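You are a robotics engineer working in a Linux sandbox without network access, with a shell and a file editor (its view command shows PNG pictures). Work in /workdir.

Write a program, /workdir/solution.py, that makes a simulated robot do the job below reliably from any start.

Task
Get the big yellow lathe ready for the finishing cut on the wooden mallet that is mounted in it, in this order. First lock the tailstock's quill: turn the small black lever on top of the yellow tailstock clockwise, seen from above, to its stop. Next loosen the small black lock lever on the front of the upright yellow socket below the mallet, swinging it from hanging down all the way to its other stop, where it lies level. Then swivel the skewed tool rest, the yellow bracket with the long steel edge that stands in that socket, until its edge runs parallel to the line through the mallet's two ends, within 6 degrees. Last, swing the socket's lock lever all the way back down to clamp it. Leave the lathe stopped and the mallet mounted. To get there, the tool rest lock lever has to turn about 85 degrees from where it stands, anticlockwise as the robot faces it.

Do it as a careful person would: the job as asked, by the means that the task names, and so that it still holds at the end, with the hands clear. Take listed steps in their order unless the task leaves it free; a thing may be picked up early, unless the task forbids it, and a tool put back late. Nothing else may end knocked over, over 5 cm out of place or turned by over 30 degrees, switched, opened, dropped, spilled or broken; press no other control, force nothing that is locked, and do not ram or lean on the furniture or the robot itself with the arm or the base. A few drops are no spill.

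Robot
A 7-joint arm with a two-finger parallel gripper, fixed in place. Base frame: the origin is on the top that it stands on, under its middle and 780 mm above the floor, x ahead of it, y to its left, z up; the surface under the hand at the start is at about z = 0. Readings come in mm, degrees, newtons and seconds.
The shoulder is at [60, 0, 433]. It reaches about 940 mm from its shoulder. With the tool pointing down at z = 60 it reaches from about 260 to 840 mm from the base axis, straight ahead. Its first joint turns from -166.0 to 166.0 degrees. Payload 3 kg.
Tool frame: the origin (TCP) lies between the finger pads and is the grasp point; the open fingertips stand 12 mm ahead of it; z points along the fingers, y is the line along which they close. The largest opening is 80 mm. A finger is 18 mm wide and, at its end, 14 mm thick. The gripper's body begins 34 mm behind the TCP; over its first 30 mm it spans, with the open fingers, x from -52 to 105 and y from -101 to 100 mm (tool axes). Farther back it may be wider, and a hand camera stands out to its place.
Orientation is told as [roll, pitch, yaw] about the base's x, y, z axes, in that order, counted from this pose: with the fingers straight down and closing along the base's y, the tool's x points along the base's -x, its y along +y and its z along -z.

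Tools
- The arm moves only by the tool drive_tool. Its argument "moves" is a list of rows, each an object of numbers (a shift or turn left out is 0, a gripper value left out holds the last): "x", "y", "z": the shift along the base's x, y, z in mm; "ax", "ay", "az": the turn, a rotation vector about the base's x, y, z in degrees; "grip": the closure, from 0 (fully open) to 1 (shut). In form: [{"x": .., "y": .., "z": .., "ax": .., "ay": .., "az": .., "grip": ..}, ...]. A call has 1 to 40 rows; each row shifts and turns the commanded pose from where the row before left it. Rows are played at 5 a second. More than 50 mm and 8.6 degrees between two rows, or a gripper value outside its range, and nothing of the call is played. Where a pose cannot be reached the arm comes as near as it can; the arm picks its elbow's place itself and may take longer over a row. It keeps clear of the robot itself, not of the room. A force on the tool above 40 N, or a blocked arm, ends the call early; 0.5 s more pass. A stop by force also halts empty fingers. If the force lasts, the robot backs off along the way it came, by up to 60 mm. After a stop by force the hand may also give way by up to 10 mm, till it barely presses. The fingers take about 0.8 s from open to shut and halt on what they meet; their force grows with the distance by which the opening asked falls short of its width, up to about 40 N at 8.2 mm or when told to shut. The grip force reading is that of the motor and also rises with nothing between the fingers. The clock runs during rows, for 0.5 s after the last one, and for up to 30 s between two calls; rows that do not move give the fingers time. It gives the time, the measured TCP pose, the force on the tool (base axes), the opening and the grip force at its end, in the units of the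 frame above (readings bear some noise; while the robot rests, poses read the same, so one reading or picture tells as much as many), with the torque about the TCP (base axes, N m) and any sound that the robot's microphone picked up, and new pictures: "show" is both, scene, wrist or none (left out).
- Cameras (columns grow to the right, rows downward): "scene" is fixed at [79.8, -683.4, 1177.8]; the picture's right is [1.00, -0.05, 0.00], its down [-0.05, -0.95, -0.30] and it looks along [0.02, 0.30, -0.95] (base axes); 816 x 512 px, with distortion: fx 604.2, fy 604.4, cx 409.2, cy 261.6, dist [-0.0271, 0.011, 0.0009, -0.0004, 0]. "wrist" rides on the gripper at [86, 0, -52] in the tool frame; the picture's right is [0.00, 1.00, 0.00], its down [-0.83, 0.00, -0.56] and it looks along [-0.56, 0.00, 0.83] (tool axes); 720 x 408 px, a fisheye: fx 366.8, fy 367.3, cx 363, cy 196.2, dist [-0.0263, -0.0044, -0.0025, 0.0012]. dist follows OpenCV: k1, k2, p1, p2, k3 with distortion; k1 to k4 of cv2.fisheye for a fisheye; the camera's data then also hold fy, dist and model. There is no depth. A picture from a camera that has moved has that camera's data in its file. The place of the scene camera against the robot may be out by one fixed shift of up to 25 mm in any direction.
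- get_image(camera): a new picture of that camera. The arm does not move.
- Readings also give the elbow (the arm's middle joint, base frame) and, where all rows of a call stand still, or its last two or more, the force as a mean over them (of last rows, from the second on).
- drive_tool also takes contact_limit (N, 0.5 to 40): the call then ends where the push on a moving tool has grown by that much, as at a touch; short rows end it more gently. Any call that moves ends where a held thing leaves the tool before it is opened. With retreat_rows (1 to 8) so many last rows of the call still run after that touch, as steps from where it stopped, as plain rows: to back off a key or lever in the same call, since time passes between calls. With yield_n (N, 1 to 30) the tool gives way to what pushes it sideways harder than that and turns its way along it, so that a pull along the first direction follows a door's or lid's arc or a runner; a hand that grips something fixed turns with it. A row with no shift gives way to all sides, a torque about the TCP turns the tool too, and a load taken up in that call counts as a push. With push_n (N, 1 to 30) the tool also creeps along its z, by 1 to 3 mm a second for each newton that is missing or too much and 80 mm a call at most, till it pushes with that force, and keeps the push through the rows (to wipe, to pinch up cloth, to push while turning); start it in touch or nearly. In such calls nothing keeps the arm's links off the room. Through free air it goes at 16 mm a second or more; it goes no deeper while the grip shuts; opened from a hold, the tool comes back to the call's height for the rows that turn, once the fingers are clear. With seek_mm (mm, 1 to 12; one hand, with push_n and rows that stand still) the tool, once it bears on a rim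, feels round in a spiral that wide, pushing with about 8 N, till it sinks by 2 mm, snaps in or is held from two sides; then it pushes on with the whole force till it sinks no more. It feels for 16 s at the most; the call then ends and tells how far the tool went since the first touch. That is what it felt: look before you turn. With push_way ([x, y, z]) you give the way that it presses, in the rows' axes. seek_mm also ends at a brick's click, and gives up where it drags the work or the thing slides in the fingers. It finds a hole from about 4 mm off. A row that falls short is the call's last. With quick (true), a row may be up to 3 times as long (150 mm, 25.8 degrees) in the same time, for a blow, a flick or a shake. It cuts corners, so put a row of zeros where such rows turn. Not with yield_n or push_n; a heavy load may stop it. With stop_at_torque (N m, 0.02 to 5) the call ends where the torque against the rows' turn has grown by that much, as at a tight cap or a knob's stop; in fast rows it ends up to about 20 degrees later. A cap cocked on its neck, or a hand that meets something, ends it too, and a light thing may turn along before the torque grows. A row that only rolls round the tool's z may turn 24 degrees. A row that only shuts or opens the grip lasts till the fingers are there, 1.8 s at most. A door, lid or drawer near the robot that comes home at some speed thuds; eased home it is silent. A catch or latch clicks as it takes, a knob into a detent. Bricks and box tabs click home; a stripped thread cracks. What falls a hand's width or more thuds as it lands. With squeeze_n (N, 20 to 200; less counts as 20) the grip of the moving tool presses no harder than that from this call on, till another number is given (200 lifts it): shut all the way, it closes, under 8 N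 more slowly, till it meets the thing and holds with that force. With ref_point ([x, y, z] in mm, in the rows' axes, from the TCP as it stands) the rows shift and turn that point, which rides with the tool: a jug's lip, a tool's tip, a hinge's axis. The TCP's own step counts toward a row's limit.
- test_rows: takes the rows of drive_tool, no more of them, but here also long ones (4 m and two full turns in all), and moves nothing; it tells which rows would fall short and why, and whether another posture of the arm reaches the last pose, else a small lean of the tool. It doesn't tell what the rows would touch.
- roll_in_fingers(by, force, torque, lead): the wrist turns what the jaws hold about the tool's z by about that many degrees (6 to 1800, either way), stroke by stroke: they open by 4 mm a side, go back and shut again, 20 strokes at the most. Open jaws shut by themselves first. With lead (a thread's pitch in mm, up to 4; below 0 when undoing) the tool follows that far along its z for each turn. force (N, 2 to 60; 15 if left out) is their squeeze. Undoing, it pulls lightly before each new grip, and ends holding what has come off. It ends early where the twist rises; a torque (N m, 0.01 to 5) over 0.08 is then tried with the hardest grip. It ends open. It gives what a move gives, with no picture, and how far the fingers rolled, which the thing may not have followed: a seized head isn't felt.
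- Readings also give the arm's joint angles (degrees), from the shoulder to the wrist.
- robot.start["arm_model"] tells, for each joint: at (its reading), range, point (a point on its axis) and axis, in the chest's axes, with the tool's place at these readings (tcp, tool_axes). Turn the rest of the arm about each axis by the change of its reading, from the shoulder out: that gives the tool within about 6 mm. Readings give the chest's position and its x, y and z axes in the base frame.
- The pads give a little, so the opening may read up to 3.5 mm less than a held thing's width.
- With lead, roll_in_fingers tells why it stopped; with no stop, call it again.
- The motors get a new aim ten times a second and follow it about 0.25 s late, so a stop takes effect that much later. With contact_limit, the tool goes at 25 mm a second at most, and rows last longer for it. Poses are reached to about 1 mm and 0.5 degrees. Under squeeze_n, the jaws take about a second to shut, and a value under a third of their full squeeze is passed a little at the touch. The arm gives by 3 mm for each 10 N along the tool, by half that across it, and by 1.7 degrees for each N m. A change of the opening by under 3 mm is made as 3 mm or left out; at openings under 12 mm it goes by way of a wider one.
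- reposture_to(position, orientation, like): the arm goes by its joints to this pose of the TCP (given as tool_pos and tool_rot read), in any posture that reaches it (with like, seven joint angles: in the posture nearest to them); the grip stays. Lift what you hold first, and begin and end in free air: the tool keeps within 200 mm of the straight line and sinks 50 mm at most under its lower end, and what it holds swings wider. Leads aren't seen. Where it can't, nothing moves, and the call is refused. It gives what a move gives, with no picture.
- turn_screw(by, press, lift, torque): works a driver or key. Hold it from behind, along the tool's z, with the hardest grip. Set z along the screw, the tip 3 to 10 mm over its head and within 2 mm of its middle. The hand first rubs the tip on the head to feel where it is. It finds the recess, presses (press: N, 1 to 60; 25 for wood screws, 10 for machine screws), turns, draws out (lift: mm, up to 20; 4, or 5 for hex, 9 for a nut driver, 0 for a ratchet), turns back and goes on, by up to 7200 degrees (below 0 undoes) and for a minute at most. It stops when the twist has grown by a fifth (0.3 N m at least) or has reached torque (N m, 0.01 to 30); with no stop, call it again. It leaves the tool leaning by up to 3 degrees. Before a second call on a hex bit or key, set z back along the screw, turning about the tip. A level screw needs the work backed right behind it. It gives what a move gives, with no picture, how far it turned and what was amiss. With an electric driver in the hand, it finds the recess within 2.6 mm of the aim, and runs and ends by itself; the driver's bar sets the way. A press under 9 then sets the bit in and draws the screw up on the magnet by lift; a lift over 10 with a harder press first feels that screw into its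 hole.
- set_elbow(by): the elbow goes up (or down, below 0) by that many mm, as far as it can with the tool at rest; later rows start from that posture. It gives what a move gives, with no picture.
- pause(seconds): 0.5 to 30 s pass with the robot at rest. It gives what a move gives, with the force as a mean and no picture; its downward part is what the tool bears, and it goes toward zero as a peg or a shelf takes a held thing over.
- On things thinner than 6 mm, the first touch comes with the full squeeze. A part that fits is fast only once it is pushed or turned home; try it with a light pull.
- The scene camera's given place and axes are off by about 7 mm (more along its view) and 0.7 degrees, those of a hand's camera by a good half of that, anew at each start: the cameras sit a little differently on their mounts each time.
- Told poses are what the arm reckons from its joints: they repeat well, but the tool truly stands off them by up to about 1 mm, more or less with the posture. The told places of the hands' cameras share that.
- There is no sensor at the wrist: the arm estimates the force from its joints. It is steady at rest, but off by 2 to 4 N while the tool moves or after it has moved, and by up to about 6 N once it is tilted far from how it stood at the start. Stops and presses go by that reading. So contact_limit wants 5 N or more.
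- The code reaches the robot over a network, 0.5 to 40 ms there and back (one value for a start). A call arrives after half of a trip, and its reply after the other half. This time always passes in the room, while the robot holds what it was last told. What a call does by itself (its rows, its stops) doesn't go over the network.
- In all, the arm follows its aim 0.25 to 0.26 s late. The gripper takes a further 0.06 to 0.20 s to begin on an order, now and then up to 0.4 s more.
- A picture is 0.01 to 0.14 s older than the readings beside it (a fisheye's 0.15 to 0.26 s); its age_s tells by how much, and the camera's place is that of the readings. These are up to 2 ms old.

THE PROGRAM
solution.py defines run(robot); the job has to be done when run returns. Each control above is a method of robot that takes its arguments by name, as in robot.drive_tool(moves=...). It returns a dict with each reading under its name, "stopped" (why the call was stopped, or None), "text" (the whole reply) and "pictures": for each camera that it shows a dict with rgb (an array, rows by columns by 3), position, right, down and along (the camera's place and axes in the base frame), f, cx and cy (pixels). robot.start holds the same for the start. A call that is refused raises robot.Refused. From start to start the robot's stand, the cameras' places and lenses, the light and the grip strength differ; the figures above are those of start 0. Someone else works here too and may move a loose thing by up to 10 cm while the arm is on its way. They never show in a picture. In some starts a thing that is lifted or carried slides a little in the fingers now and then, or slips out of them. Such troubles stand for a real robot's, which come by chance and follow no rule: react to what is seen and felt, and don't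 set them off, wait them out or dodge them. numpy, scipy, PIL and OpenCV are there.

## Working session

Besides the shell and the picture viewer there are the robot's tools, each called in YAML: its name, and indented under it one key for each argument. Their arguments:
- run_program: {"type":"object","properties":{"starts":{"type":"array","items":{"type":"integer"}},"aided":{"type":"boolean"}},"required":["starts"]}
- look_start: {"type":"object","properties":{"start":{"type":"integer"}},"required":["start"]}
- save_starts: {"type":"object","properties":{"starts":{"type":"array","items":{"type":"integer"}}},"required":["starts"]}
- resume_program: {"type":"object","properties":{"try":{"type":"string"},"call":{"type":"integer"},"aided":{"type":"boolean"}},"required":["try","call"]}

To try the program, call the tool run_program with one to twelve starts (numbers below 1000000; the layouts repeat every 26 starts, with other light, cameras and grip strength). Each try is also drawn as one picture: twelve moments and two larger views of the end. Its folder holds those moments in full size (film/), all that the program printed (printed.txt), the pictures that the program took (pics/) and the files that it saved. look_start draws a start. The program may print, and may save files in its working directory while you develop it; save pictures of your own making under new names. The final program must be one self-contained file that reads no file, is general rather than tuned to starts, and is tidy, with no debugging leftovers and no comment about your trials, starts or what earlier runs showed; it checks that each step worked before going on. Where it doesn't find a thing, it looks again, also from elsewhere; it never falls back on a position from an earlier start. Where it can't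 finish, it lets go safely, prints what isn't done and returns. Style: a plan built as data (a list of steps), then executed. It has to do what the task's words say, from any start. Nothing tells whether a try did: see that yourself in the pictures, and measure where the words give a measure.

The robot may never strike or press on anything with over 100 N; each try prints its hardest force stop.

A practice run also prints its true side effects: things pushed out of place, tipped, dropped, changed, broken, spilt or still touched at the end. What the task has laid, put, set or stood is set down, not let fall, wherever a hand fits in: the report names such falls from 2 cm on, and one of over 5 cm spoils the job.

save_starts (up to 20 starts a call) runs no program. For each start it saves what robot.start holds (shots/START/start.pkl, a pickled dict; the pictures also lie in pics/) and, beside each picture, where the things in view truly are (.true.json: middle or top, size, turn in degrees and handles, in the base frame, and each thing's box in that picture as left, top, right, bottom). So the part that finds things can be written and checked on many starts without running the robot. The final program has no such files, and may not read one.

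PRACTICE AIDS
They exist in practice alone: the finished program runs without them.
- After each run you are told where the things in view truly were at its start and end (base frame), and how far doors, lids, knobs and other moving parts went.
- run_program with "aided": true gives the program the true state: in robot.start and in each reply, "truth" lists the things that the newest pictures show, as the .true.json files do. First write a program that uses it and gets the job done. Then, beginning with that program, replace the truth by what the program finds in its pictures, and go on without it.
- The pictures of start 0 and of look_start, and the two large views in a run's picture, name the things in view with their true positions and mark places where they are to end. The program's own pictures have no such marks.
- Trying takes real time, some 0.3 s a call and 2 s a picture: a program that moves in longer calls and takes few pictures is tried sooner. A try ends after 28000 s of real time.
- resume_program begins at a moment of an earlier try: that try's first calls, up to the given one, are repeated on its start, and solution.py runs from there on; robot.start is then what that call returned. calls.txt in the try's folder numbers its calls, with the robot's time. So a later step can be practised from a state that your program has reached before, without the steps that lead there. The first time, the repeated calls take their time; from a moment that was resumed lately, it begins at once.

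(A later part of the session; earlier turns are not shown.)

run_program:
  starts: [101,91,115,121,142,125,104,111]

```text
start 101: the program ran to its end; ended at 118 s after 107 calls; force stops 0; side effects: none; picture: runs/025_start101/film.png
truly, at the start (base frame, mm): quill lock lever middle [519.0, -320.0, 410.0], turned to 80.0 degrees (shut 0.0, open 90.0); tool rest lock lever middle [334.0, -48.0, 201.0], turned to 0.0 degrees (shut 0.0, open 90.0); tool rest middle [403.0, -41.0, 318.0], turned to 19.7 degrees (shut -25.0, open 25.0); hexagon bar middle [445.0, 281.0, 476.0], turned -87.0 degrees; wire brush middle [484.0, 307.0, 480.0], turned -61.0 degrees; mallet blank middle [504.0, -26.0, 349.0], turned 87.0 degrees; direction knob middle [368.0, 292.0, 407.0], turned to -30.0 degrees (shut -30.0, open 30.0); small spanner middle [537.0, 300.0, 470.0], turned -75.0 degrees; indexing bar middle [420.0, 350.0, 475.0], turned -90.0 degrees; headstock mat middle [493.0, 333.0, 467.0], turned -90.0 degrees; stop button middle [384.0, 282.0, 305.0], slid to -0.0 (shut 0.0, open 4.0); centre drift middle [496.0, 399.0, 474.0], turned -65.0 degrees; start button middle [384.0, 335.0, 305.0], slid to -0.0 (shut 0.0, open 4.0); spindle lock knob middle [368.0, 393.0, 370.0], turned to 0.0 degrees (shut 0.0, open 90.0); live centre middle [500.0, -209.0, 350.0], turned to 0.0 degrees (shut 0.0, open 360.0); tool rest post middle [392.0, -48.0, 213.0], slid to 0.0 (shut -24.0, open 25.0)
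truly, at the end (base frame, mm): quill lock lever middle [528.0, -333.0, 410.0], turned to 0.0 degrees (shut 0.0, open 90.0); tool rest lock lever middle [333.0, -48.0, 201.0], turned to -0.0 degrees (shut 0.0, open 90.0); tool rest middle [405.0, -45.0, 317.0], turned to -2.0 degrees (shut -25.0, open 25.0); live centre middle [500.0, -209.0, 350.0], turned to -0.2 degrees (shut 0.0, open 360.0); mallet blank middle [500.0, -26.0, 350.0], turned 11.0 degrees; tailstock quill middle [500.0, -294.0, 350.0], slid to -0.2 (shut -40.0, open 40.0); tailstock door middle [450.0, -345.0, 292.0], turned to -0.0 degrees (shut 0.0, open 100.0); hexagon bar middle [445.0, 281.0, 476.0], turned -87.0 degrees; wire brush middle [484.0, 307.0, 480.0], turned -61.0 degrees; small spanner middle [537.0, 300.0, 470.0], turned -75.0 degrees; direction knob middle [368.0, 292.0, 407.0], turned to -30.0 degrees (shut -30.0, open 30.0); tool rest banjo middle [464.0, -52.0, 131.0], slid to 1.1 (shut -30.0, open 70.0); headstock mat middle [493.0, 333.0, 467.0], turned -90.0 degrees
truly, parts that move: quill lock lever turns from 0 (shut) to 90 (open) degrees: 80 at the start, -0 to 80 on the way, 0 at the end; tool rest lock lever turns from 0 (shut) to 90 (open) degrees: 0 at the start, 0 to 90 on the way, -0 at the end; tool rest turns from -25 (shut) to 25 (open) degrees: 19.7 at the start, -2 to 19.7 on the way, -2 at the end; direction knob turns from -30 (shut) to 30 (open) degrees: -30 at the start, -30 to -30 on the way, -30 at the end; stop button slides from 0 (shut) to 4 (open) mm: -0 at the start, -0 to -0 on the way, -0 at the end; start button slides from 0 (shut) to 4 (open) mm: -0 at the start, -0 to -0 on the way, -0 at the end; spindle lock knob turns from 0 (shut) to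 90 (open) degrees: 0 at the start, 0 to 0 on the way, 0 at the end; live centre turns from 0 (shut) to 360 (open) degrees: 0 at the start, -0.2 to 0 on the way, -0.2 at the end
Done: quill locked, tool rest clamped 1.6 degrees off the mallet's axis.

start 91: the program ran to its end; ended at 121 s after 106 calls; force stops 0; side effects: none; picture: runs/025_start91/film.png
truly, at the start (base frame, mm): quill lock lever middle [420.0, 519.0, 410.0], turned to 80.0 degrees (shut 0.0, open 90.0); tool rest lock lever middle [148.0, 334.0, 201.0], turned to 0.0 degrees (shut 0.0, open 90.0); tool rest middle [141.0, 403.0, 318.0], turned to 19.7 degrees (shut -25.0, open 25.0); tailstock quill middle [394.0, 500.0, 350.0], slid to -0.2 (shut -40.0, open 40.0); live centre middle [309.0, 500.0, 350.0], turned to 0.0 degrees (shut 0.0, open 360.0); tailstock door middle [445.0, 450.0, 292.0], turned to -0.0 degrees (shut 0.0, open 100.0); tailstock hand wheel middle [600.0, 503.0, 348.0], turned to -14.1 degrees (shut -3600.0, open 3600.0); tailstock middle [474.0, 495.0, 203.0], slid to 0.0 (shut -160.0, open 200.0); mallet blank middle [126.0, 505.0, 349.0], turned 176.0 degrees
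truly, at the end (base frame, mm): quill lock lever middle [433.0, 528.0, 410.0], turned to 0.0 degrees (shut 0.0, open 90.0); tool rest lock lever middle [148.0, 333.0, 201.0], turned to -0.0 degrees (shut 0.0, open 90.0); tool rest middle [145.0, 405.0, 317.0], turned to -1.9 degrees (shut -25.0, open 25.0); live centre middle [309.0, 500.0, 350.0], turned to -0.3 degrees (shut 0.0, open 360.0); mallet blank middle [126.0, 500.0, 350.0], turned 102.0 degrees; tailstock quill middle [394.0, 500.0, 350.0], slid to -0.2 (shut -40.0, open 40.0); tailstock door middle [445.0, 450.0, 292.0], turned to -0.0 degrees (shut 0.0, open 100.0); hexagon bar middle [-181.0, 445.0, 476.0], turned 3.0 degrees; wire brush middle [-207.0, 484.0, 480.0], turned 29.0 degrees; small spanner middle [-200.0, 537.0, 470.0], turned 15.0 degrees; direction knob middle [-192.0, 368.0, 407.0], turned to -30.0 degrees (shut -30.0, open 30.0); tool rest banjo middle [151.0, 464.0, 131.0], slid to 1.1 (shut -30.0, open 70.0); blow gun middle [-86.0, 733.0, 394.0], turned 0.0 degrees; headstock mat middle [-233.0, 493.0, 467.0], turned 0.0 degrees
truly, parts that move: quill lock lever turns from 0 (shut) to 90 (open) degrees: 80 at the start, -0 to 80 on the way, 0 at the end; tool rest lock lever turns from 0 (shut) to 90 (open) degrees: 0 at the start, 0 to 90 on the way, -0 at the end; tool rest turns from -25 (shut) to 25 (open) degrees: 19.7 at the start, -1.9 to 19.7 on the way, -1.9 at the end; tailstock quill slides from -40 (shut) to 40 (open) mm: -0.2 at the start, -0.2 to -0.2 on the way, -0.2 at the end; live centre turns from 0 (shut) to 360 (open) degrees: 0 at the start, -0.3 to 0 on the way, -0.3 at the end; tailstock door turns from 0 (shut) to 100 (open) degrees: -0 at the start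, -0 to -0 on the way, -0 at the end; tailstock hand wheel turns from -3600 (shut) to 3600 (open) degrees: -14.1 at the start, -14.1 to -14.1 on the way, -14.1 at the end; tailstock slides from -160 (shut) to 200 (open) mm: 0 at the start, 0 to 0.1 on the way, 0.1 at the end
Done: quill locked, tool rest clamped 1.8 degrees off the mallet's axis.

start 115: the program ran to its end; ended at 121 s after 106 calls; force stops 0; side effects: none; picture: runs/025_start115/film.png
truly, at the start (base frame, mm): quill lock lever middle [141.0, -664.0, 410.0], turned to 80.0 degrees (shut 0.0, open 90.0); tool rest lock lever middle [202.0, -340.0, 201.0], turned to 0.0 degrees (shut 0.0, open 90.0); tool rest middle [256.0, -385.0, 318.0], turned to 19.7 degrees (shut -25.0, open 25.0); live centre middle [206.0, -572.0, 350.0], turned to -0.0 degrees (shut 0.0, open 360.0); mallet blank middle [338.0, -446.0, 349.0], turned 44.0 degrees; tailstock quill middle [146.0, -632.0, 350.0], slid to -0.2 (shut -40.0, open 40.0); tailstock door middle [74.0, -633.0, 292.0], turned to -0.0 degrees (shut 0.0, open 100.0); hexagon bar middle [513.0, -187.0, 476.0], turned -132.0 degrees; wire brush middle [560.0, -196.0, 480.0], turned -106.0 degrees; direction knob middle [467.0, -124.0, 407.0], turned to -30.0 degrees (shut -30.0, open 30.0); small spanner middle [592.0, -238.0, 470.0], turned -120.0 degrees
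truly, at the end (base frame, mm): quill lock lever middle [138.0, -680.0, 410.0], turned to 0.0 degrees (shut 0.0, open 90.0); tool rest lock lever middle [202.0, -340.0, 201.0], turned to -0.0 degrees (shut 0.0, open 90.0); tool rest middle [254.0, -389.0, 317.0], turned to -2.1 degrees (shut -25.0, open 25.0); live centre middle [206.0, -572.0, 350.0], turned to -0.1 degrees (shut 0.0, open 360.0); mallet blank middle [335.0, -443.0, 350.0], turned -35.0 degrees; tailstock quill middle [146.0, -632.0, 350.0], slid to -0.2 (shut -40.0, open 40.0); tailstock door middle [74.0, -633.0, 292.0], turned to -0.0 degrees (shut 0.0, open 100.0); hexagon bar middle [513.0, -187.0, 476.0], turned -132.0 degrees; wire brush middle [560.0, -196.0, 480.0], turned -106.0 degrees; small spanner middle [592.0, -238.0, 470.0], turned -120.0 degrees; direction knob middle [467.0, -124.0, 407.0], turned to -30.0 degrees (shut -30.0, open 30.0); tool rest banjo middle [292.0, -435.0, 131.0], slid to 1.1 (shut -30.0, open 70.0); blow gun middle [650.0, -457.0, 394.0], turned -135.0 degrees; headstock mat middle [584.0, -183.0, 467.0], turned -135.0 degrees
truly, parts that move: quill lock lever turns from 0 (shut) to 90 (open) degrees: 80 at the start, -0 to 80 on the way, 0 at the end; tool rest lock lever turns from 0 (shut) to 90 (open) degrees: 0 at the start, 0 to 90 on the way, -0 at the end; tool rest turns from -25 (shut) to 25 (open) degrees: 19.7 at the start, -2.1 to 19.7 on the way, -2.1 at the end; live centre turns from 0 (shut) to 360 (open) degrees: -0 at the start, -0.1 to -0 on the way, -0.1 at the end; tailstock quill slides from -40 (shut) to 40 (open) mm: -0.2 at the start, -0.2 to -0.2 on the way, -0.2 at the end; tailstock door turns from 0 (shut) to 100 (open) degrees: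 -0 at the start, -0 to -0 on the way, -0 at the end; direction knob turns from -30 (shut) to 30 (open) degrees: -30 at the start, -30 to -30 on the way, -30 at the end; tool rest banjo slides from -30 (shut) to 70 (open) mm: 0.8 at the start, 0.8 to 1.1 on the way, 1.1 at the end
Done: quill locked, tool rest clamped 1.3 degrees off the mallet's axis.

start 121: the program ran to its end; ended at 121 s after 108 calls; force stops 0; side effects: none; picture: runs/025_start121/film.png
truly, at the start (base frame, mm): quill lock lever middle [141.0, -664.0, 410.0], turned to 80.0 degrees (shut 0.0, open 90.0); tool rest lock lever middle [202.0, -340.0, 201.0], turned to 0.0 degrees (shut 0.0, open 90.0); tool rest middle [256.0, -385.0, 318.0], turned to 19.7 degrees (shut -25.0, open 25.0); live centre middle [206.0, -572.0, 350.0], turned to 0.0 degrees (shut 0.0, open 360.0); mallet blank middle [338.0, -446.0, 349.0], turned 41.0 degrees; tailstock quill middle [146.0, -632.0, 350.0], slid to -0.2 (shut -40.0, open 40.0); tailstock door middle [74.0, -633.0, 292.0], turned to -0.0 degrees (shut 0.0, open 100.0); hexagon bar middle [513.0, -187.0, 476.0], turned -132.0 degrees
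truly, at the end (base frame, mm): quill lock lever middle [138.0, -680.0, 410.0], turned to 0.0 degrees (shut 0.0, open 90.0); tool rest lock lever middle [202.0, -340.0, 201.0], turned to -0.0 degrees (shut 0.0, open 90.0); tool rest middle [254.0, -389.0, 317.0], turned to -2.9 degrees (shut -25.0, open 25.0); live centre middle [206.0, -572.0, 350.0], turned to -0.2 degrees (shut 0.0, open 360.0); mallet blank middle [335.0, -443.0, 350.0], turned -34.0 degrees; tailstock quill middle [146.0, -632.0, 350.0], slid to -0.2 (shut -40.0, open 40.0); tailstock door middle [74.0, -633.0, 292.0], turned to -0.0 degrees (shut 0.0, open 100.0); hexagon bar middle [513.0, -187.0, 476.0], turned -132.0 degrees; wire brush middle [560.0, -196.0, 480.0], turned -106.0 degrees; small spanner middle [592.0, -238.0, 470.0], turned -120.0 degrees; direction knob middle [467.0, -124.0, 407.0], turned to -30.0 degrees (shut -30.0, open 30.0); tool rest banjo middle [292.0, -435.0, 131.0], slid to 1.1 (shut -30.0, open 70.0); blow gun middle [650.0, -457.0, 394.0], turned -135.0 degrees; headstock mat middle [584.0, -183.0, 467.0], turned -135.0 degrees
truly, parts that move: quill lock lever turns from 0 (shut) to 90 (open) degrees: 80 at the start, -0 to 80 on the way, 0 at the end; tool rest lock lever turns from 0 (shut) to 90 (open) degrees: 0 at the start, 0 to 90 on the way, -0 at the end; tool rest turns from -25 (shut) to 25 (open) degrees: 19.7 at the start, -2.9 to 19.7 on the way, -2.9 at the end; live centre turns from 0 (shut) to 360 (open) degrees: 0 at the start, -0.2 to 0 on the way, -0.2 at the end; tailstock quill slides from -40 (shut) to 40 (open) mm: -0.2 at the start, -0.2 to -0.2 on the way, -0.2 at the end; tailstock door turns from 0 (shut) to 100 (open) degrees: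 -0 at the start, -0 to -0 on the way, -0 at the end; tool rest banjo slides from -30 (shut) to 70 (open) mm: 0.7 at the start, 0.7 to 1.1 on the way, 1.1 at the end; direction knob turns from -30 (shut) to 30 (open) degrees: -30 at the start, -30 to -30 on the way, -30 at the end
Done: quill locked, tool rest clamped 0.6 degrees off the mallet's axis.

start 142: the program ran to its end; ended at 120 s after 107 calls; force stops 0; side effects: none; picture: runs/025_start142/film.png
truly, at the start (base frame, mm): quill lock lever middle [105.0, -699.0, 410.0], turned to 80.0 degrees (shut 0.0, open 90.0); tool rest lock lever middle [167.0, -376.0, 201.0], turned to 0.0 degrees (shut 0.0, open 90.0); tool rest middle [221.0, -420.0, 318.0], turned to 19.7 degrees (shut -25.0, open 25.0); tailstock quill middle [110.0, -668.0, 350.0], slid to -0.2 (shut -40.0, open 40.0); tailstock door middle [39.0, -668.0, 292.0], turned to -0.0 degrees (shut 0.0, open 100.0); live centre middle [171.0, -607.0, 350.0], turned to 0.0 degrees (shut 0.0, open 360.0)
truly, at the end (base frame, mm): quill lock lever middle [103.0, -715.0, 410.0], turned to 0.0 degrees (shut 0.0, open 90.0); tool rest lock lever middle [167.0, -375.0, 201.0], turned to -0.0 degrees (shut 0.0, open 90.0); tool rest middle [219.0, -424.0, 317.0], turned to -3.1 degrees (shut -25.0, open 25.0); live centre middle [170.0, -607.0, 350.0], turned to -0.1 degrees (shut 0.0, open 360.0); mallet blank middle [300.0, -478.0, 350.0], turned -35.0 degrees; tailstock quill middle [110.0, -668.0, 350.0], slid to -0.2 (shut -40.0, open 40.0); tailstock door middle [39.0, -668.0, 292.0], turned to -0.0 degrees (shut 0.0, open 100.0); hexagon bar middle [478.0, -222.0, 476.0], turned -132.0 degrees; wire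 brush middle [524.0, -231.0, 480.0], turned -106.0 degrees; small spanner middle [557.0, -273.0, 470.0], turned -120.0 degrees; direction knob middle [431.0, -160.0, 407.0], turned to -30.0 degrees (shut -30.0, open 30.0); tool rest banjo middle [257.0, -471.0, 131.0], slid to 1.1 (shut -30.0, open 70.0); blow gun middle [615.0, -493.0, 394.0], turned -135.0 degrees; headstock mat middle [549.0, -219.0, 467.0], turned -135.0 degrees; blow gun button middle [615.0, -507.0, 379.0], slid to -0.0 (shut 0.0, open 3.0)
truly, parts that move: quill lock lever turns from 0 (shut) to 90 (open) degrees: 80 at the start, -0 to 80 on the way, 0 at the end; tool rest lock lever turns from 0 (shut) to 90 (open) degrees: 0 at the start, 0 to 90 on the way, -0 at the end; tool rest turns from -25 (shut) to 25 (open) degrees: 19.7 at the start, -3.1 to 19.7 on the way, -3.1 at the end; tailstock quill slides from -40 (shut) to 40 (open) mm: -0.2 at the start, -0.2 to -0.2 on the way, -0.2 at the end; tailstock door turns from 0 (shut) to 100 (open) degrees: -0 at the start, -0 to -0 on the way, -0 at the end; live centre turns from 0 (shut) to 360 (open) degrees: 0 at the start, -0.1 to 0 on the way, -0.1 at the end; tool rest post slides from -24 (shut) to 25 (open) mm: 0 at the start, -1.6 to 0.2 on the way, -1.6 at the end; tool rest banjo slides from -30 (shut) to 70 (open) mm: 0.7 at the start, 0.7 to 1.1 on the way, 1.1 at the end
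Done: quill locked, tool rest clamped 0.8 degrees off the mallet's axis.

start 125: the program ran to its end; ended at 119 s after 106 calls; force stops 0; side effects: none; picture: runs/025_start125/film.png
truly, at the start (base frame, mm): quill lock lever middle [141.0, -664.0, 410.0], turned to 80.0 degrees (shut 0.0, open 90.0); tool rest lock lever middle [202.0, -340.0, 201.0], turned to 0.0 degrees (shut 0.0, open 90.0); tool rest middle [256.0, -385.0, 318.0], turned to 19.7 degrees (shut -25.0, open 25.0); mallet blank middle [338.0, -446.0, 349.0], turned 41.0 degrees; live centre middle [206.0, -572.0, 350.0], turned to 0.0 degrees (shut 0.0, open 360.0); tailstock quill middle [146.0, -632.0, 350.0], slid to -0.2 (shut -40.0, open 40.0); hexagon bar middle [513.0, -187.0, 476.0], turned -132.0 degrees; wire brush middle [560.0, -196.0, 480.0], turned -106.0 degrees; tailstock door middle [74.0, -633.0, 292.0], turned to -0.0 degrees (shut 0.0, open 100.0); small spanner middle [592.0, -238.0, 470.0], turned -120.0 degrees; stop button middle [471.0, -143.0, 305.0], slid to -0.0 (shut 0.0, open 4.0); indexing bar middle [545.0, -120.0, 475.0], turned -135.0 degrees; headstock mat middle [584.0, -183.0, 467.0], turned -135.0 degrees
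truly, at the end (base frame, mm): quill lock lever middle [138.0, -680.0, 410.0], turned to 0.0 degrees (shut 0.0, open 90.0); tool rest lock lever middle [202.0, -340.0, 201.0], turned to -0.0 degrees (shut 0.0, open 90.0); tool rest middle [254.0, -389.0, 317.0], turned to -2.5 degrees (shut -25.0, open 25.0); live centre middle [206.0, -572.0, 350.0], turned to -0.2 degrees (shut 0.0, open 360.0); mallet blank middle [335.0, -443.0, 350.0], turned -34.0 degrees; tailstock quill middle [146.0, -632.0, 350.0], slid to -0.2 (shut -40.0, open 40.0); tailstock door middle [74.0, -633.0, 292.0], turned to -0.0 degrees (shut 0.0, open 100.0); hexagon bar middle [513.0, -187.0, 476.0], turned -132.0 degrees; wire brush middle [560.0, -196.0, 480.0], turned -106.0 degrees; small spanner middle [592.0, -238.0, 470.0], turned -120.0 degrees; direction knob middle [467.0, -124.0, 407.0], turned to -30.0 degrees (shut -30.0, open 30.0); tool rest banjo middle [292.0, -435.0, 131.0], slid to 1.1 (shut -30.0, open 70.0); headstock mat middle [584.0, -183.0, 467.0], turned -135.0 degrees
truly, parts that move: quill lock lever turns from 0 (shut) to 90 (open) degrees: 80 at the start, -0 to 80 on the way, 0 at the end; tool rest lock lever turns from 0 (shut) to 90 (open) degrees: 0 at the start, 0 to 90 on the way, -0 at the end; tool rest turns from -25 (shut) to 25 (open) degrees: 19.7 at the start, -2.5 to 19.7 on the way, -2.5 at the end; live centre turns from 0 (shut) to 360 (open) degrees: 0 at the start, -0.2 to 0 on the way, -0.2 at the end; tailstock quill slides from -40 (shut) to 40 (open) mm: -0.2 at the start, -0.2 to -0.2 on the way, -0.2 at the end; tailstock door turns from 0 (shut) to 100 (open) degrees: -0 at the start, -0 to -0 on the way, -0 at the end; stop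 button slides from 0 (shut) to 4 (open) mm: -0 at the start, -0 to -0 on the way, -0 at the end; tool rest banjo slides from -30 (shut) to 70 (open) mm: 0.7 at the start, 0.7 to 1.1 on the way, 1.1 at the end
Done: quill locked, tool rest clamped 1.2 degrees off the mallet's axis.

start 104: the program ran to its end; ended at 119 s after 106 calls; force stops 0; side effects: none; picture: runs/025_start104/film.png
truly, at the start (base frame, mm): quill lock lever middle [70.0, -664.0, 410.0], turned to 80.0 degrees (shut 0.0, open 90.0); tool rest lock lever middle [131.0, -340.0, 201.0], turned to 0.0 degrees (shut 0.0, open 90.0); tool rest middle [186.0, -385.0, 318.0], turned to 19.7 degrees (shut -25.0, open 25.0); tailstock door middle [3.0, -633.0, 292.0], turned to -0.0 degrees (shut 0.0, open 100.0)
truly, at the end (base frame, mm): quill lock lever middle [67.0, -680.0, 410.0], turned to 0.0 degrees (shut 0.0, open 90.0); tool rest lock lever middle [131.0, -340.0, 201.0], turned to -0.0 degrees (shut 0.0, open 90.0); tool rest middle [183.0, -389.0, 317.0], turned to -2.9 degrees (shut -25.0, open 25.0); live centre middle [135.0, -572.0, 350.0], turned to -0.4 degrees (shut 0.0, open 360.0); mallet blank middle [264.0, -443.0, 350.0], turned -33.0 degrees; tailstock quill middle [75.0, -632.0, 350.0], slid to -0.2 (shut -40.0, open 40.0); tailstock door middle [3.0, -633.0, 292.0], turned to -0.0 degrees (shut 0.0, open 100.0); hexagon bar middle [443.0, -187.0, 476.0], turned -132.0 degrees; wire brush middle [489.0, -196.0, 480.0], turned -106.0 degrees; small spanner middle [521.0, -238.0, 470.0], turned -120.0 degrees; direction knob middle [396.0, -124.0, 407.0], turned to -30.0 degrees (shut -30.0, open 30.0); tool rest banjo middle [221.0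, -435.0, 131.0], slid to 1.1 (shut -30.0, open 70.0); headstock mat middle [514.0, -183.0, 467.0], turned -135.0 degrees
truly, parts that move: quill lock lever turns from 0 (shut) to 90 (open) degrees: 80 at the start, -0 to 80 on the way, 0 at the end; tool rest lock lever turns from 0 (shut) to 90 (open) degrees: 0 at the start, 0 to 90 on the way, -0 at the end; tool rest turns from -25 (shut) to 25 (open) degrees: 19.7 at the start, -2.9 to 19.7 on the way, -2.9 at the end; tailstock door turns from 0 (shut) to 100 (open) degrees: -0 at the start, -0 to -0 on the way, -0 at the end; live centre turns from 0 (shut) to 360 (open) degrees: 0 at the start, -0.4 to 0 on the way, -0.4 at the end; tailstock quill slides from -40 (shut) to 40 (open) mm: -0.2 at the start, -0.2 to -0.2 on the way, -0.2 at the end; tool rest post slides from -24 (shut) to 25 (open) mm: 0 at the start, -1.6 to 0.3 on the way, -1.6 at the end; tool rest banjo slides from -30 (shut) to 70 (open) mm: 0.7 at the start, 0.7 to 1.1 on the way, 1.1 at the end
Done: quill locked, tool rest clamped 0.8 degrees off the mallet's axis.

start 111: the program ran to its end; ended at 121 s after 107 calls; force stops 0; side effects: none; picture: runs/025_start111/film.png
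truly, at the start (base frame, mm): quill lock lever middle [105.0, -699.0, 410.0], turned to 80.0 degrees (shut 0.0, open 90.0); tool rest lock lever middle [167.0, -376.0, 201.0], turned to 0.0 degrees (shut 0.0, open 90.0); tool rest middle [221.0, -420.0, 318.0], turned to 19.7 degrees (shut -25.0, open 25.0); live centre middle [170.0, -607.0, 350.0], turned to 0.0 degrees (shut 0.0, open 360.0); tailstock quill middle [110.0, -668.0, 350.0], slid to -0.2 (shut -40.0, open 40.0); tailstock door middle [39.0, -668.0, 292.0], turned to -0.0 degrees (shut 0.0, open 100.0); mallet blank middle [303.0, -481.0, 349.0], turned 41.0 degrees
truly, at the end (base frame, mm): quill lock lever middle [103.0, -715.0, 410.0], turned to 0.0 degrees (shut 0.0, open 90.0); tool rest lock lever middle [167.0, -375.0, 201.0], turned to -0.0 degrees (shut 0.0, open 90.0); tool rest middle [219.0, -424.0, 317.0], turned to -2.2 degrees (shut -25.0, open 25.0); live centre middle [170.0, -607.0, 350.0], turned to -0.2 degrees (shut 0.0, open 360.0); mallet blank middle [300.0, -478.0, 350.0], turned -35.0 degrees; tailstock quill middle [110.0, -668.0, 350.0], slid to -0.2 (shut -40.0, open 40.0); tailstock door middle [39.0, -668.0, 292.0], turned to -0.0 degrees (shut 0.0, open 100.0); hexagon bar middle [478.0, -222.0, 476.0], turned -132.0 degrees; wire brush middle [524.0, -231.0, 480.0], turned -106.0 degrees; small spanner middle [557.0, -273.0, 470.0], turned -120.0 degrees; direction knob middle [431.0, -160.0, 407.0], turned to -30.0 degrees (shut -30.0, open 30.0); tool rest banjo middle [257.0, -471.0, 131.0], slid to 1.1 (shut -30.0, open 70.0); blow gun middle [615.0, -493.0, 394.0], turned -135.0 degrees; headstock mat middle [549.0, -219.0, 467.0], turned -135.0 degrees
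truly, parts that move: quill lock lever turns from 0 (shut) to 90 (open) degrees: 80 at the start, -0 to 80 on the way, 0 at the end; tool rest lock lever turns from 0 (shut) to 90 (open) degrees: 0 at the start, 0 to 90 on the way, -0 at the end; tool rest turns from -25 (shut) to 25 (open) degrees: 19.7 at the start, -2.2 to 19.7 on the way, -2.2 at the end; live centre turns from 0 (shut) to 360 (open) degrees: 0 at the start, -0.2 to 0 on the way, -0.2 at the end; tailstock quill slides from -40 (shut) to 40 (open) mm: -0.2 at the start, -0.2 to -0.2 on the way, -0.2 at the end; tailstock door turns from 0 (shut) to 100 (open) degrees: -0 at the start, -0 to -0 on the way, -0 at the end; tool rest post slides from -24 (shut) to 25 (open) mm: 0 at the start, -1.8 to 0.3 on the way, -1.8 at the end; direction knob turns from -30 (shut) to 30 (open) degrees: -30 at the start, -30 to -30 on the way, -30 at the end
Done: quill locked, tool rest clamped 1.4 degrees off the mallet's axis.
```

```bash
cd /workdir && cp main.py solution.py && wc -l solution.py && sed -n 1,420p solution.py
```

```text
610 solution.py
"""Gets the lathe ready for the finishing cut.

The lathe is found by its colours and each part is then placed by fitting its outline to the hand camera's
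pictures. The levers are pushed round with a finger until they are felt to stop, and the tool rest is nudged
parallel to the mallet. Every step is checked in a new picture.

Lathe axes: x along the spindle toward the headstock, y out of the front, z up, with the origin under the
socket. Lengths are in mm, angles in degrees, forces in N.
"""
import itertools
from contextlib import contextmanager
from dataclasses import dataclass
from typing import Callable

import cv2
import numpy as np
from scipy.ndimage import map_coordinates, maximum_filter
from scipy.optimize import minimize
from scipy.spatial.transform import Rotation

X, Y, Z = np.eye(3)


class Trouble(Exception):
    """A step did not go as it should."""


# ---------------------------------------------------------------- geometry

def unit(vector):
    vector = np.asarray(vector, float)
    return vector / np.linalg.norm(vector, axis=-1, keepdims=True)


def turn(vector):
    return Rotation.from_rotvec(vector, degrees=True).as_matrix()


class Frame:
    """A place with its axes as columns; a @ b is b, given in a, told in a's parent."""

    def __init__(self, origin=(0, 0, 0), axes=np.eye(3)):
        self.origin, self.axes = np.array(origin, float), axes

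    def __matmul__(self, other):
        return Frame(self.outward(other.origin), self.axes @ other.axes)

    @property
    def bearing(self):
        return np.degrees(np.arctan2(self.origin[1], self.origin[0]))

    def inverse(self):
        return Frame(-self.origin @ self.axes, self.axes.T)

    def outward(self, points):
        return self.origin + points @ self.axes.T

    def inward(self, points):
        return (points - self.origin) @ self.axes

    def step_to(self, other):
        """The shift and the rotation vector that lead to the other frame."""
        return other.origin - self.origin, Rotation.from_matrix(other.axes @ self.axes.T).as_rotvec(degrees=True)


def grip_axes(tilt=0, yaw=0, roll=0):
    """Tool axes: fingers down and camera in front, then tilted toward the lathe, yawed and rolled."""
    return turn(yaw * Z) @ turn(-tilt * X) @ np.column_stack([Y, X, -Z]) @ turn(roll * Z)


# ---------------------------------------------------------------- pictures and outlines

class View:
    """A picture with its camera's pose, split into brightness, yellowness and yellow paint as against wood."""

    def __init__(self, picture, correction=Frame()):
        self.lens = picture
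        told = Frame(picture["position"], np.column_stack([picture[key] for key in ("right", "down", "along")]))
        self.camera = correction @ told
        red, green, blue = np.moveaxis(np.log(picture["rgb"].astype(np.float32) + 10), -1, 0)
        self.maps = {"light": (red + green + blue) / 3,
                     "yellow": (red + green) / 2 - blue,
                     "paint": 2.5 * green - 1.5 * red - blue}
        self.blurred = {}

    def project(self, points):
        x, y, z = np.moveaxis(self.camera.inward(points), -1, 0)
        k = self.lens["dist"]
        if self.lens["model"] == "fisheye":
            radius = np.hypot(x, y) + 1e-9
            angle = np.arctan2(radius, z)
            scale = angle * np.polyval([k[3], k[2], k[1], k[0], 1], np.minimum(angle, 1.3) ** 2) / radius
            a, b = x * scale, y * scale
        else:
            x, y = x / np.maximum(z, 1), y / np.maximum(z, 1)
            square = np.minimum(x * x + y * y, 2)
            scale = np.polyval([k[4], k[1], k[0], 1], square)
            a = x * scale + 2 * k[2] * x * y + k[3] * (square + 2 * x * x)
            b = y * scale + 2 * k[3] * x * y + k[2] * (square + 2 * y * y)
        return np.stack([self.lens["f"] * a + self.lens["cx"], self.lens["fy"] * b + self.lens["cy"]], -1)

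    def sample(self, channel, pixels, blur):
        if (channel, blur) not in self.blurred:
            self.blurred[channel, blur] = cv2.GaussianBlur(self.maps[channel], (0, 0), blur)
        return map_coordinates(self.blurred[channel, blur], [pixels[..., 1], pixels[..., 0]], order=1, cval=np.nan)

    def evidence(self, colour, points, normals, reach):
        """From -1 to 1 for each point: does the colour end there, going outward along the normal?"""
        channel, contrast, signed = colour
        pixels = self.project(points)
        across = reach * unit(self.project(points + normals) - pixels)
        change = self.sample(channel, pixels - across, reach / 2) - self.sample(channel, pixels + across, reach / 2)
        strength = np.tanh(np.nan_to_num(change) / contrast)
        return strength if signed else np.abs(strength)


class Edge:
    """A straight border of a colour."""

    def __init__(self, start, end, normal, colour, spacing):
        self.points = np.linspace(start, end, int(np.linalg.norm(np.subtract(end, start)) / spacing) + 2)
        self.normals = np.broadcast_to(unit(normal), self.points.shape)
        self.colour = colour

    def outline(self, eye):
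        return self.points, self.normals


class Turned:
    """A round part, given by its profile of (length along the axis, radius)."""

    def __init__(self, origin, axis, profile, colour, spacing):
        self.origin, self.axis, self.colour = np.array(origin, float), unit(axis), colour
        self.across = np.linalg.svd(self.axis[None])[2][1:]
        profile = np.array(profile, float)
        sides = np.diff(profile, axis=0)
        normals = unit(sides[:, ::-1] * [-1, 1])
        rings, rims = [], []
        for i, (corner, side) in enumerate(zip(profile, sides)):
            if side[0] > 0:
                count = int(np.hypot(*side) / spacing) + 1
                rings += [(*(corner + side * (j + 0.5) / count), *normals[i]) for j in range(count)]
            if i and normals[i, 0] > normals[i - 1, 0]:
                bearings = np.arange(0, 2 * np.pi, spacing / corner[1])
                rims += [(*corner, *normals[i - 1], *normals[i], bearing) for bearing in bearings]
        self.rings, self.rims = np.reshape(rings, (-1, 4)), np.reshape(rims, (-1, 7))

    def outline(self, eye):
        """The points, with their normals, where the line of sight grazes a side or a rim."""
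        height, offset = (eye - self.origin) @ self.axis, self.across @ (eye - self.origin)
        bearing, distance = np.arctan2(offset[1], offset[0]), np.hypot(*offset)
        rings, rims = self.rings, self.rims
        cos = (rings[:, 1] + (rings[:, 0] - height) * rings[:, 2] / rings[:, 3]) / distance
        rings, swing = rings[np.abs(cos) < 1], np.arccos(cos[np.abs(cos) < 1])
        sight = [height, 0] - rims[:, :2] + np.outer(distance * np.cos(rims[:, 6] - bearing), [0, 1])
        before, after = (sight * rims[:, 2:4]).sum(1), (sight * rims[:, 4:6]).sum(1)
        grazing = unit(rims[:, 2:4] * np.abs(after)[:, None] + rims[:, 4:6] * np.abs(before)[:, None])
        spots = np.vstack([np.column_stack([rings, bearing + swing]),
                           np.column_stack([rings, bearing - swing]),
                           np.column_stack([rims[:, :2], grazing, rims[:, 6]])[before * after < 0]])
        out = np.column_stack([np.cos(spots[:, 4]), np.sin(spots[:, 4])]) @ self.across
        points = self.origin + spots[:, :1] * self.axis + spots[:, 1:2] * out
        return points, spots[:, 2:3] * self.axis + spots[:, 3:4] * out


@dataclass
class Model:
    """Outlines that stand still and outlines that turn about an axis through the model's origin."""
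    name: str
    axis: np.ndarray
    angles: np.ndarray
    least_score: float
    still: list
    turning: list

    def outlines(self, eye, angle):
        for parts, axes in ((self.still, np.eye(3)), (self.turning, turn(angle * self.axis))):
            for part in parts:
                points, normals = part.outline(eye @ axes)
                yield part.colour, points @ axes.T, normals @ axes.T

    def scores(self, views, frame, shifts, angle, reach):
        return np.hstack([
            view.evidence(colour, frame.outward(points + shifts[:, None]), normals @ frame.axes.T, reach)
            for view in views
            for colour, points, normals in self.outlines(frame.inward(view.camera.origin) - shifts.mean(0), angle)
        ]).mean(1)

    def fit(self, views, frame, span, step, reach=4.0):
        """The frame, shifted by about the span at most, and the angle at which the views show the model."""
        ticks = [np.arange(-(size // step), size // step + 1) * step for size in span]
        shifts = np.array(list(itertools.product(*ticks)), float)
        scores = np.array([self.scores(views, frame, shifts, angle, reach) for angle in self.angles])
        angle_index, shift_index = np.unravel_index(scores.argmax(), scores.shape)
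        best = np.append(shifts[shift_index], self.angles[angle_index])
        free = np.append(np.array(span) > 0, True)

        def cost(values, reach):
            best[free] = values
            return -self.scores(views, frame, best[None, :3], best[3], reach)[0]

        for reach in (reach, 1.5):
            simplex = best[free] + np.vstack([np.zeros(free.sum()), np.eye(free.sum())])
            result = minimize(cost, best[free], (reach,), "Nelder-Mead",
                              options={"initial_simplex": simplex, "xatol": 0.05, "fatol": 1e-3})
            best[free] = result.x
        if -result.fun < self.least_score:
            raise Trouble(f"the {self.name} is not seen clearly")
        return frame @ Frame(best[:3]), best[3]


# ---------------------------------------------------------------- what the lathe and the fingers look like

YELLOW, GREY = ("yellow", 0.3, True), ("yellow", -0.4, True)
BLACK, SHINY = ("light", -0.5, True), ("light", 0.5, False)

SPINDLE = np.array([0, -107.6, 350])
QUILL_PIVOT = Frame((-284, -123.6, 418))
SOCKET_PIVOT = Frame((0, 0, 215))

MALLET = Model("mallet", Z, np.arange(-4, 4.1, 1), 0.15, [], [
    Turned(SPINDLE, X, [(-136, 0), (-136, 16), (-127, 26.5), (10, 28), (24, 44), (45, 52.5), (166, 54),
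                        (178, 44), (178, 0)], YELLOW, 6),
    Turned(SPINDLE, X, [(-400, 30), (-231, 30), (-231, 0)], YELLOW, 6),
    Turned(SPINDLE, X, [(-225, 15), (-160, 15)], SHINY, 6)])
QUILL_LEVER = Model("quill lever", Z, np.arange(-105, 6, 5), 0.35, [
    Turned((0, 0, 0), Z, [(-27, 0), (-27, 9.8), (-2, 9.8), (-2, 0)], BLACK, 2)], [
    Turned((0, 0, -9.5), (1, 0, 0.35), [(12, 8), (40, 6), (44, 7.6), (53, 7.6), (57, 5), (57, 0)], BLACK, 2)])
SOCKET_LEVER = Model("socket lever", Y, np.arange(-6, 97, 6), 0.3, [
    Turned((0, 0, 0), Z, [(-83, 0), (-83, 29), (22, 29)], YELLOW, 4),
    Turned((0, 0, 0), Y, [(32, 0), (32, 6.5), (44, 6.5), (47, 8.5), (67, 8.5), (67, 0)], BLACK, 2)], [
    Turned((0, 61, 0), (0, 0.14, -1), [(12, 8), (39, 6.3)], BLACK, 2),
    Turned((0, 61, 0), (0, 0.14, -1), [(42, 7.2), (53, 7.2), (55.5, 5), (55.5, 0)], GREY, 2)])
TOOL_REST = Model("tool rest", Z, np.arange(-30, 31, 1), 0.4, [], [
    Edge((-165, -19, 129), (155, -19, 129), (0, -1, 1), YELLOW, 5),
    Turned((0, -28, 133), X, [(-172, 4), (164, 4)], SHINY, 10)])

PAD_EDGES = [(40, 9.5, 48.5, 9.5), (49.3, 8.5, 49.3, -5), (47.5, -6.3, 40.5, -13.3)]
FINGERS = Model("open gripper", unit((-0.56, 0, 0.83)), np.zeros(1), 0.5, [], [
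    Edge((9, side * y0, z0), (9, side * y1, z1), (0, side * (z0 - z1), y1 - y0), BLACK, 1)
    for side in (1, -1) for y0, z0, y1, z1 in PAD_EDGES])

PAINT, PALE_PAINT, WOOD, STEEL = (0.8, 0.55), (0.6, 0.35), (0.4, 0.1), (0.05, 0.0)
TOP_VIEW = [
    (PAINT, [(-435, -90), (-375, -20), (-230, -20), (-228, -90)]),
    (STEEL, [(-330, -78), (-320, -35), (-250, -35), (-250, -78)]),
    (PALE_PAINT, [(-435, -80), (-228, -80), (-228, -140), (-435, -140)]),
    (PAINT, [(-145, -85), (-15, 20), (50, 22), (155, 50), (0, -14)]),
    (PAINT, [(170, -10), (266, -10), (266, -195), (200, -160)]),
    (STEEL, [(185, -85), (250, -85), (250, -135), (185, -135)]),
    (WOOD, [(-135, -86), (10, -84), (35, -57), (185, -55), (185, -165), (35, -167), (10, -140), (-135, -142)]),
]
TOP_VIEW_BOX = np.array([[-462, -238], [266, 56]])
SEARCH_BOX = np.array([[-560, -770], [560, -175]])
CELL = 7.0
HEADINGS = np.arange(0.0, 360.0, 2.0)


def top_view_scores(view):
    """How well the lathe's colours match a picture, for each heading and place that has it facing the robot."""
    columns, rows = np.int32((TOP_VIEW_BOX[1] - TOP_VIEW_BOX[0]) / CELL)
    pattern = np.zeros((rows, columns, 2), np.float32)
    for colour, polygon in TOP_VIEW:
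        cv2.fillPoly(pattern, [np.int32((polygon - TOP_VIEW_BOX[0]) / CELL * 16)], colour, shift=4)
    pattern = cv2.GaussianBlur(pattern, (0, 0), 1.0)
    ticks = np.arange(-1400, 1401, CELL)
    pixels = view.project(np.stack(np.broadcast_arrays(ticks[None, :], ticks[:, None], SPINDLE[2]), -1))
    seen = np.stack([view.sample(channel, pixels, 2.0) for channel in ("yellow", "paint")], -1)
    seen = np.clip(np.nan_to_num(seen - np.nanpercentile(seen, 30, axis=(0, 1))), 0, PAINT)
    grain = np.random.default_rng(0).normal(0, 0.04, seen.shape)  # keeps blank areas from matching
    seen = np.float32(seen + grain)
    low, high = SEARCH_BOX + TOP_VIEW_BOX
    size = tuple(np.int32((high - low) / CELL))
    scores = []
    for heading in HEADINGS:
        axes = turn(heading * Z)[:2, :2]
        warp = np.column_stack([axes, (axes @ low - ticks[0]) / CELL])
        strip = cv2.warpAffine(seen, warp, size, flags=cv2.INTER_LINEAR | cv2.WARP_INVERSE_MAP)
        scores.append(cv2.matchTemplate(strip, pattern, cv2.TM_CCOEFF_NORMED))
    return np.maximum(scores, 0)


def spot_lathe(wrist, scene=None):
    """The lathe's frame, roughly. The scene camera's place is less sure, so its match may lie a little aside."""
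    scores = top_view_scores(wrist)
    if scene is not None:
        scores = np.hypot(scores, maximum_filter(top_view_scores(scene), (3, 5, 5)))
    if scores.max() < 0.45:
        raise Trouble("the lathe is not seen")
    heading, row, column = np.unravel_index(scores.argmax(), scores.shape)
    return Frame(axes=turn(HEADINGS[heading] * Z)) @ Frame((*(SEARCH_BOX[0] + CELL * np.array([column, row])), 0))


# ---------------------------------------------------------------- the hand

OPEN, SHUT = 0.0, 1.0


class Hand:
    """Moves the tool through poses in the base frame and takes the hand camera's pictures."""

    def __init__(self, robot):
        self.robot = robot
        self.reading = robot.start
        self.aim = self.pose
        self.mount_error = Frame()

    @property
    def pose(self):
        axes = Rotation.from_euler("xyz", self.reading["tool_rot"], degrees=True).as_matrix()
        return Frame(self.reading["tool_pos"], axes @ np.diag([-1.0, 1.0, -1.0]))

    @property
    def force(self):
        return np.array(self.reading["ft_force"], float)

    def rows(self, poses):
        rows = []
        for start, end in zip([self.aim, *poses], poses):
            shift, twist = start.step_to(end)
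            count = int(max(np.linalg.norm(shift) / 35, np.linalg.norm(twist) / 8)) + 1
            rows += [dict(zip(("x", "y", "z", "ax", "ay", "az"), (np.append(shift, twist) / count).tolist()))] * count
        return rows

    def move(self, poses, grip, **limits):
        """Returns whether the move ran to its end, rather than being stopped by a force."""
        rows = [{**row, "grip": grip} for row in self.rows(poses)]
        for first in range(0, len(rows), 40):
            self.reading = self.robot.drive_tool(moves=rows[first:first + 40], **limits)
            if self.reading["stopped"]:
                self.aim = self.pose
                return False
        self.aim = poses[-1]
        return True

    def travel(self, poses, grip, **limits):
        """A move through free air that has to arrive."""
        if "would fall short" in self.robot.test_rows(moves=self.rows(poses)[:40]):
            raise Trouble("the way is out of the arm's reach")
        for way, tolerance in ((poses, 2), (poses[-1:], 4)):
            if not self.move(way, grip, **limits):
                raise Trouble("the hand met something on its way")
            shift, twist = self.pose.step_to(poses[-1])
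            if max(np.linalg.norm(shift), np.linalg.norm(twist)) < tolerance:
                return
            self.aim = self.pose
        raise Trouble("the hand did not arrive")

    def picture(self, camera="wrist"):
        self.reading = self.robot.pause(seconds=0.5)
        return self.robot.get_image(camera=camera)["pictures"][camera]

    def view(self, picture):
        """A picture taken at the present pose, with the camera's place corrected."""
        return View(picture, self.pose @ self.mount_error.inverse() @ self.pose.inverse())

    def calibrate(self, picture):
        """Learns how the camera sits on its mount from where it sees the open fingers."""
        seen, roll = FINGERS.fit([View(picture)], self.pose, (12, 12, 12), 1.5)
        self.mount_error = self.pose.inverse() @ seen @ Frame(axes=turn(roll * FINGERS.axis))


# ---------------------------------------------------------------- the work

OVERVIEW = Frame((-50, -45, 560), grip_axes(-10))
QUILL_VIEW = Frame((-265, -120, 495), grip_axes())
FRONT_GATE = Frame((-220, 90, 450), grip_axes(15, 30))
SIDE_VIEW = Frame((-130, 110, 260), grip_axes(60, 40, 15))
BELOW_REST = 330
OTHER_SPOTS = [(0, 0, 0), (-20, 0, 12), (15, 10, 20)]

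CAMERAS = ("wrist", "scene")
LOOKOUT = Frame((430, 0, 620), grip_axes(0, 90))
SEARCH_BEARINGS = [-60, 60, 0]

STOP_FORCE = 15
REST_AIM, REST_TOLERANCE = 2.5, 4.5


@dataclass
class Lever:
    """A lever, where to look at it from, and how the hand is held to push it."""
    model: Model
    viewpoint: Frame
    hand_axes: np.ndarray
    grip: float
    stand_off: float
    hand_turns_along: bool


@dataclass
class Swing:
    """Pushing a lever to a goal angle with a point of a finger (tool axes), led round the pivot on a track.

    The track is that point's place at angle 0. It trails the lever by an angle, on the side of that angle's sign.
    """
    lever: Lever
    goal: float
    tolerance: float
    finger: tuple
    track: tuple
    trail: float

    @property
    def way(self):
        return -np.sign(self.trail)

    def pose(self, angle, backed_off=0):
        """The tool's pose, in the pivot's frame, that touches the lever when it stands at this angle."""
        lever, swung = self.lever, turn((angle + self.trail) * self.lever.model.axis)
        axes = swung @ lever.hand_axes if lever.hand_turns_along else lever.hand_axes
        return Frame(swung @ self.track - axes @ (self.finger + backed_off * Z), axes)


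QUILL = Lever(QUILL_LEVER, QUILL_VIEW, grip_axes(0, -20), SHUT, stand_off=60, hand_turns_along=True)
SOCKET = Lever(SOCKET_LEVER, SIDE_VIEW, SIDE_VIEW.axes, OPEN, stand_off=40, hand_turns_along=False)

# A finger that slides outward along a lever snags on its knob, so each swing keeps to either the stem or the knob.
# The hanging socket lever ends too close to the banjo for a finger at its knob, so it is started by its stem.
LOCK_QUILL = Swing(QUILL, goal=-95, tolerance=6, finger=(0, 0, 0), track=(49, 0, 0), trail=20)
```

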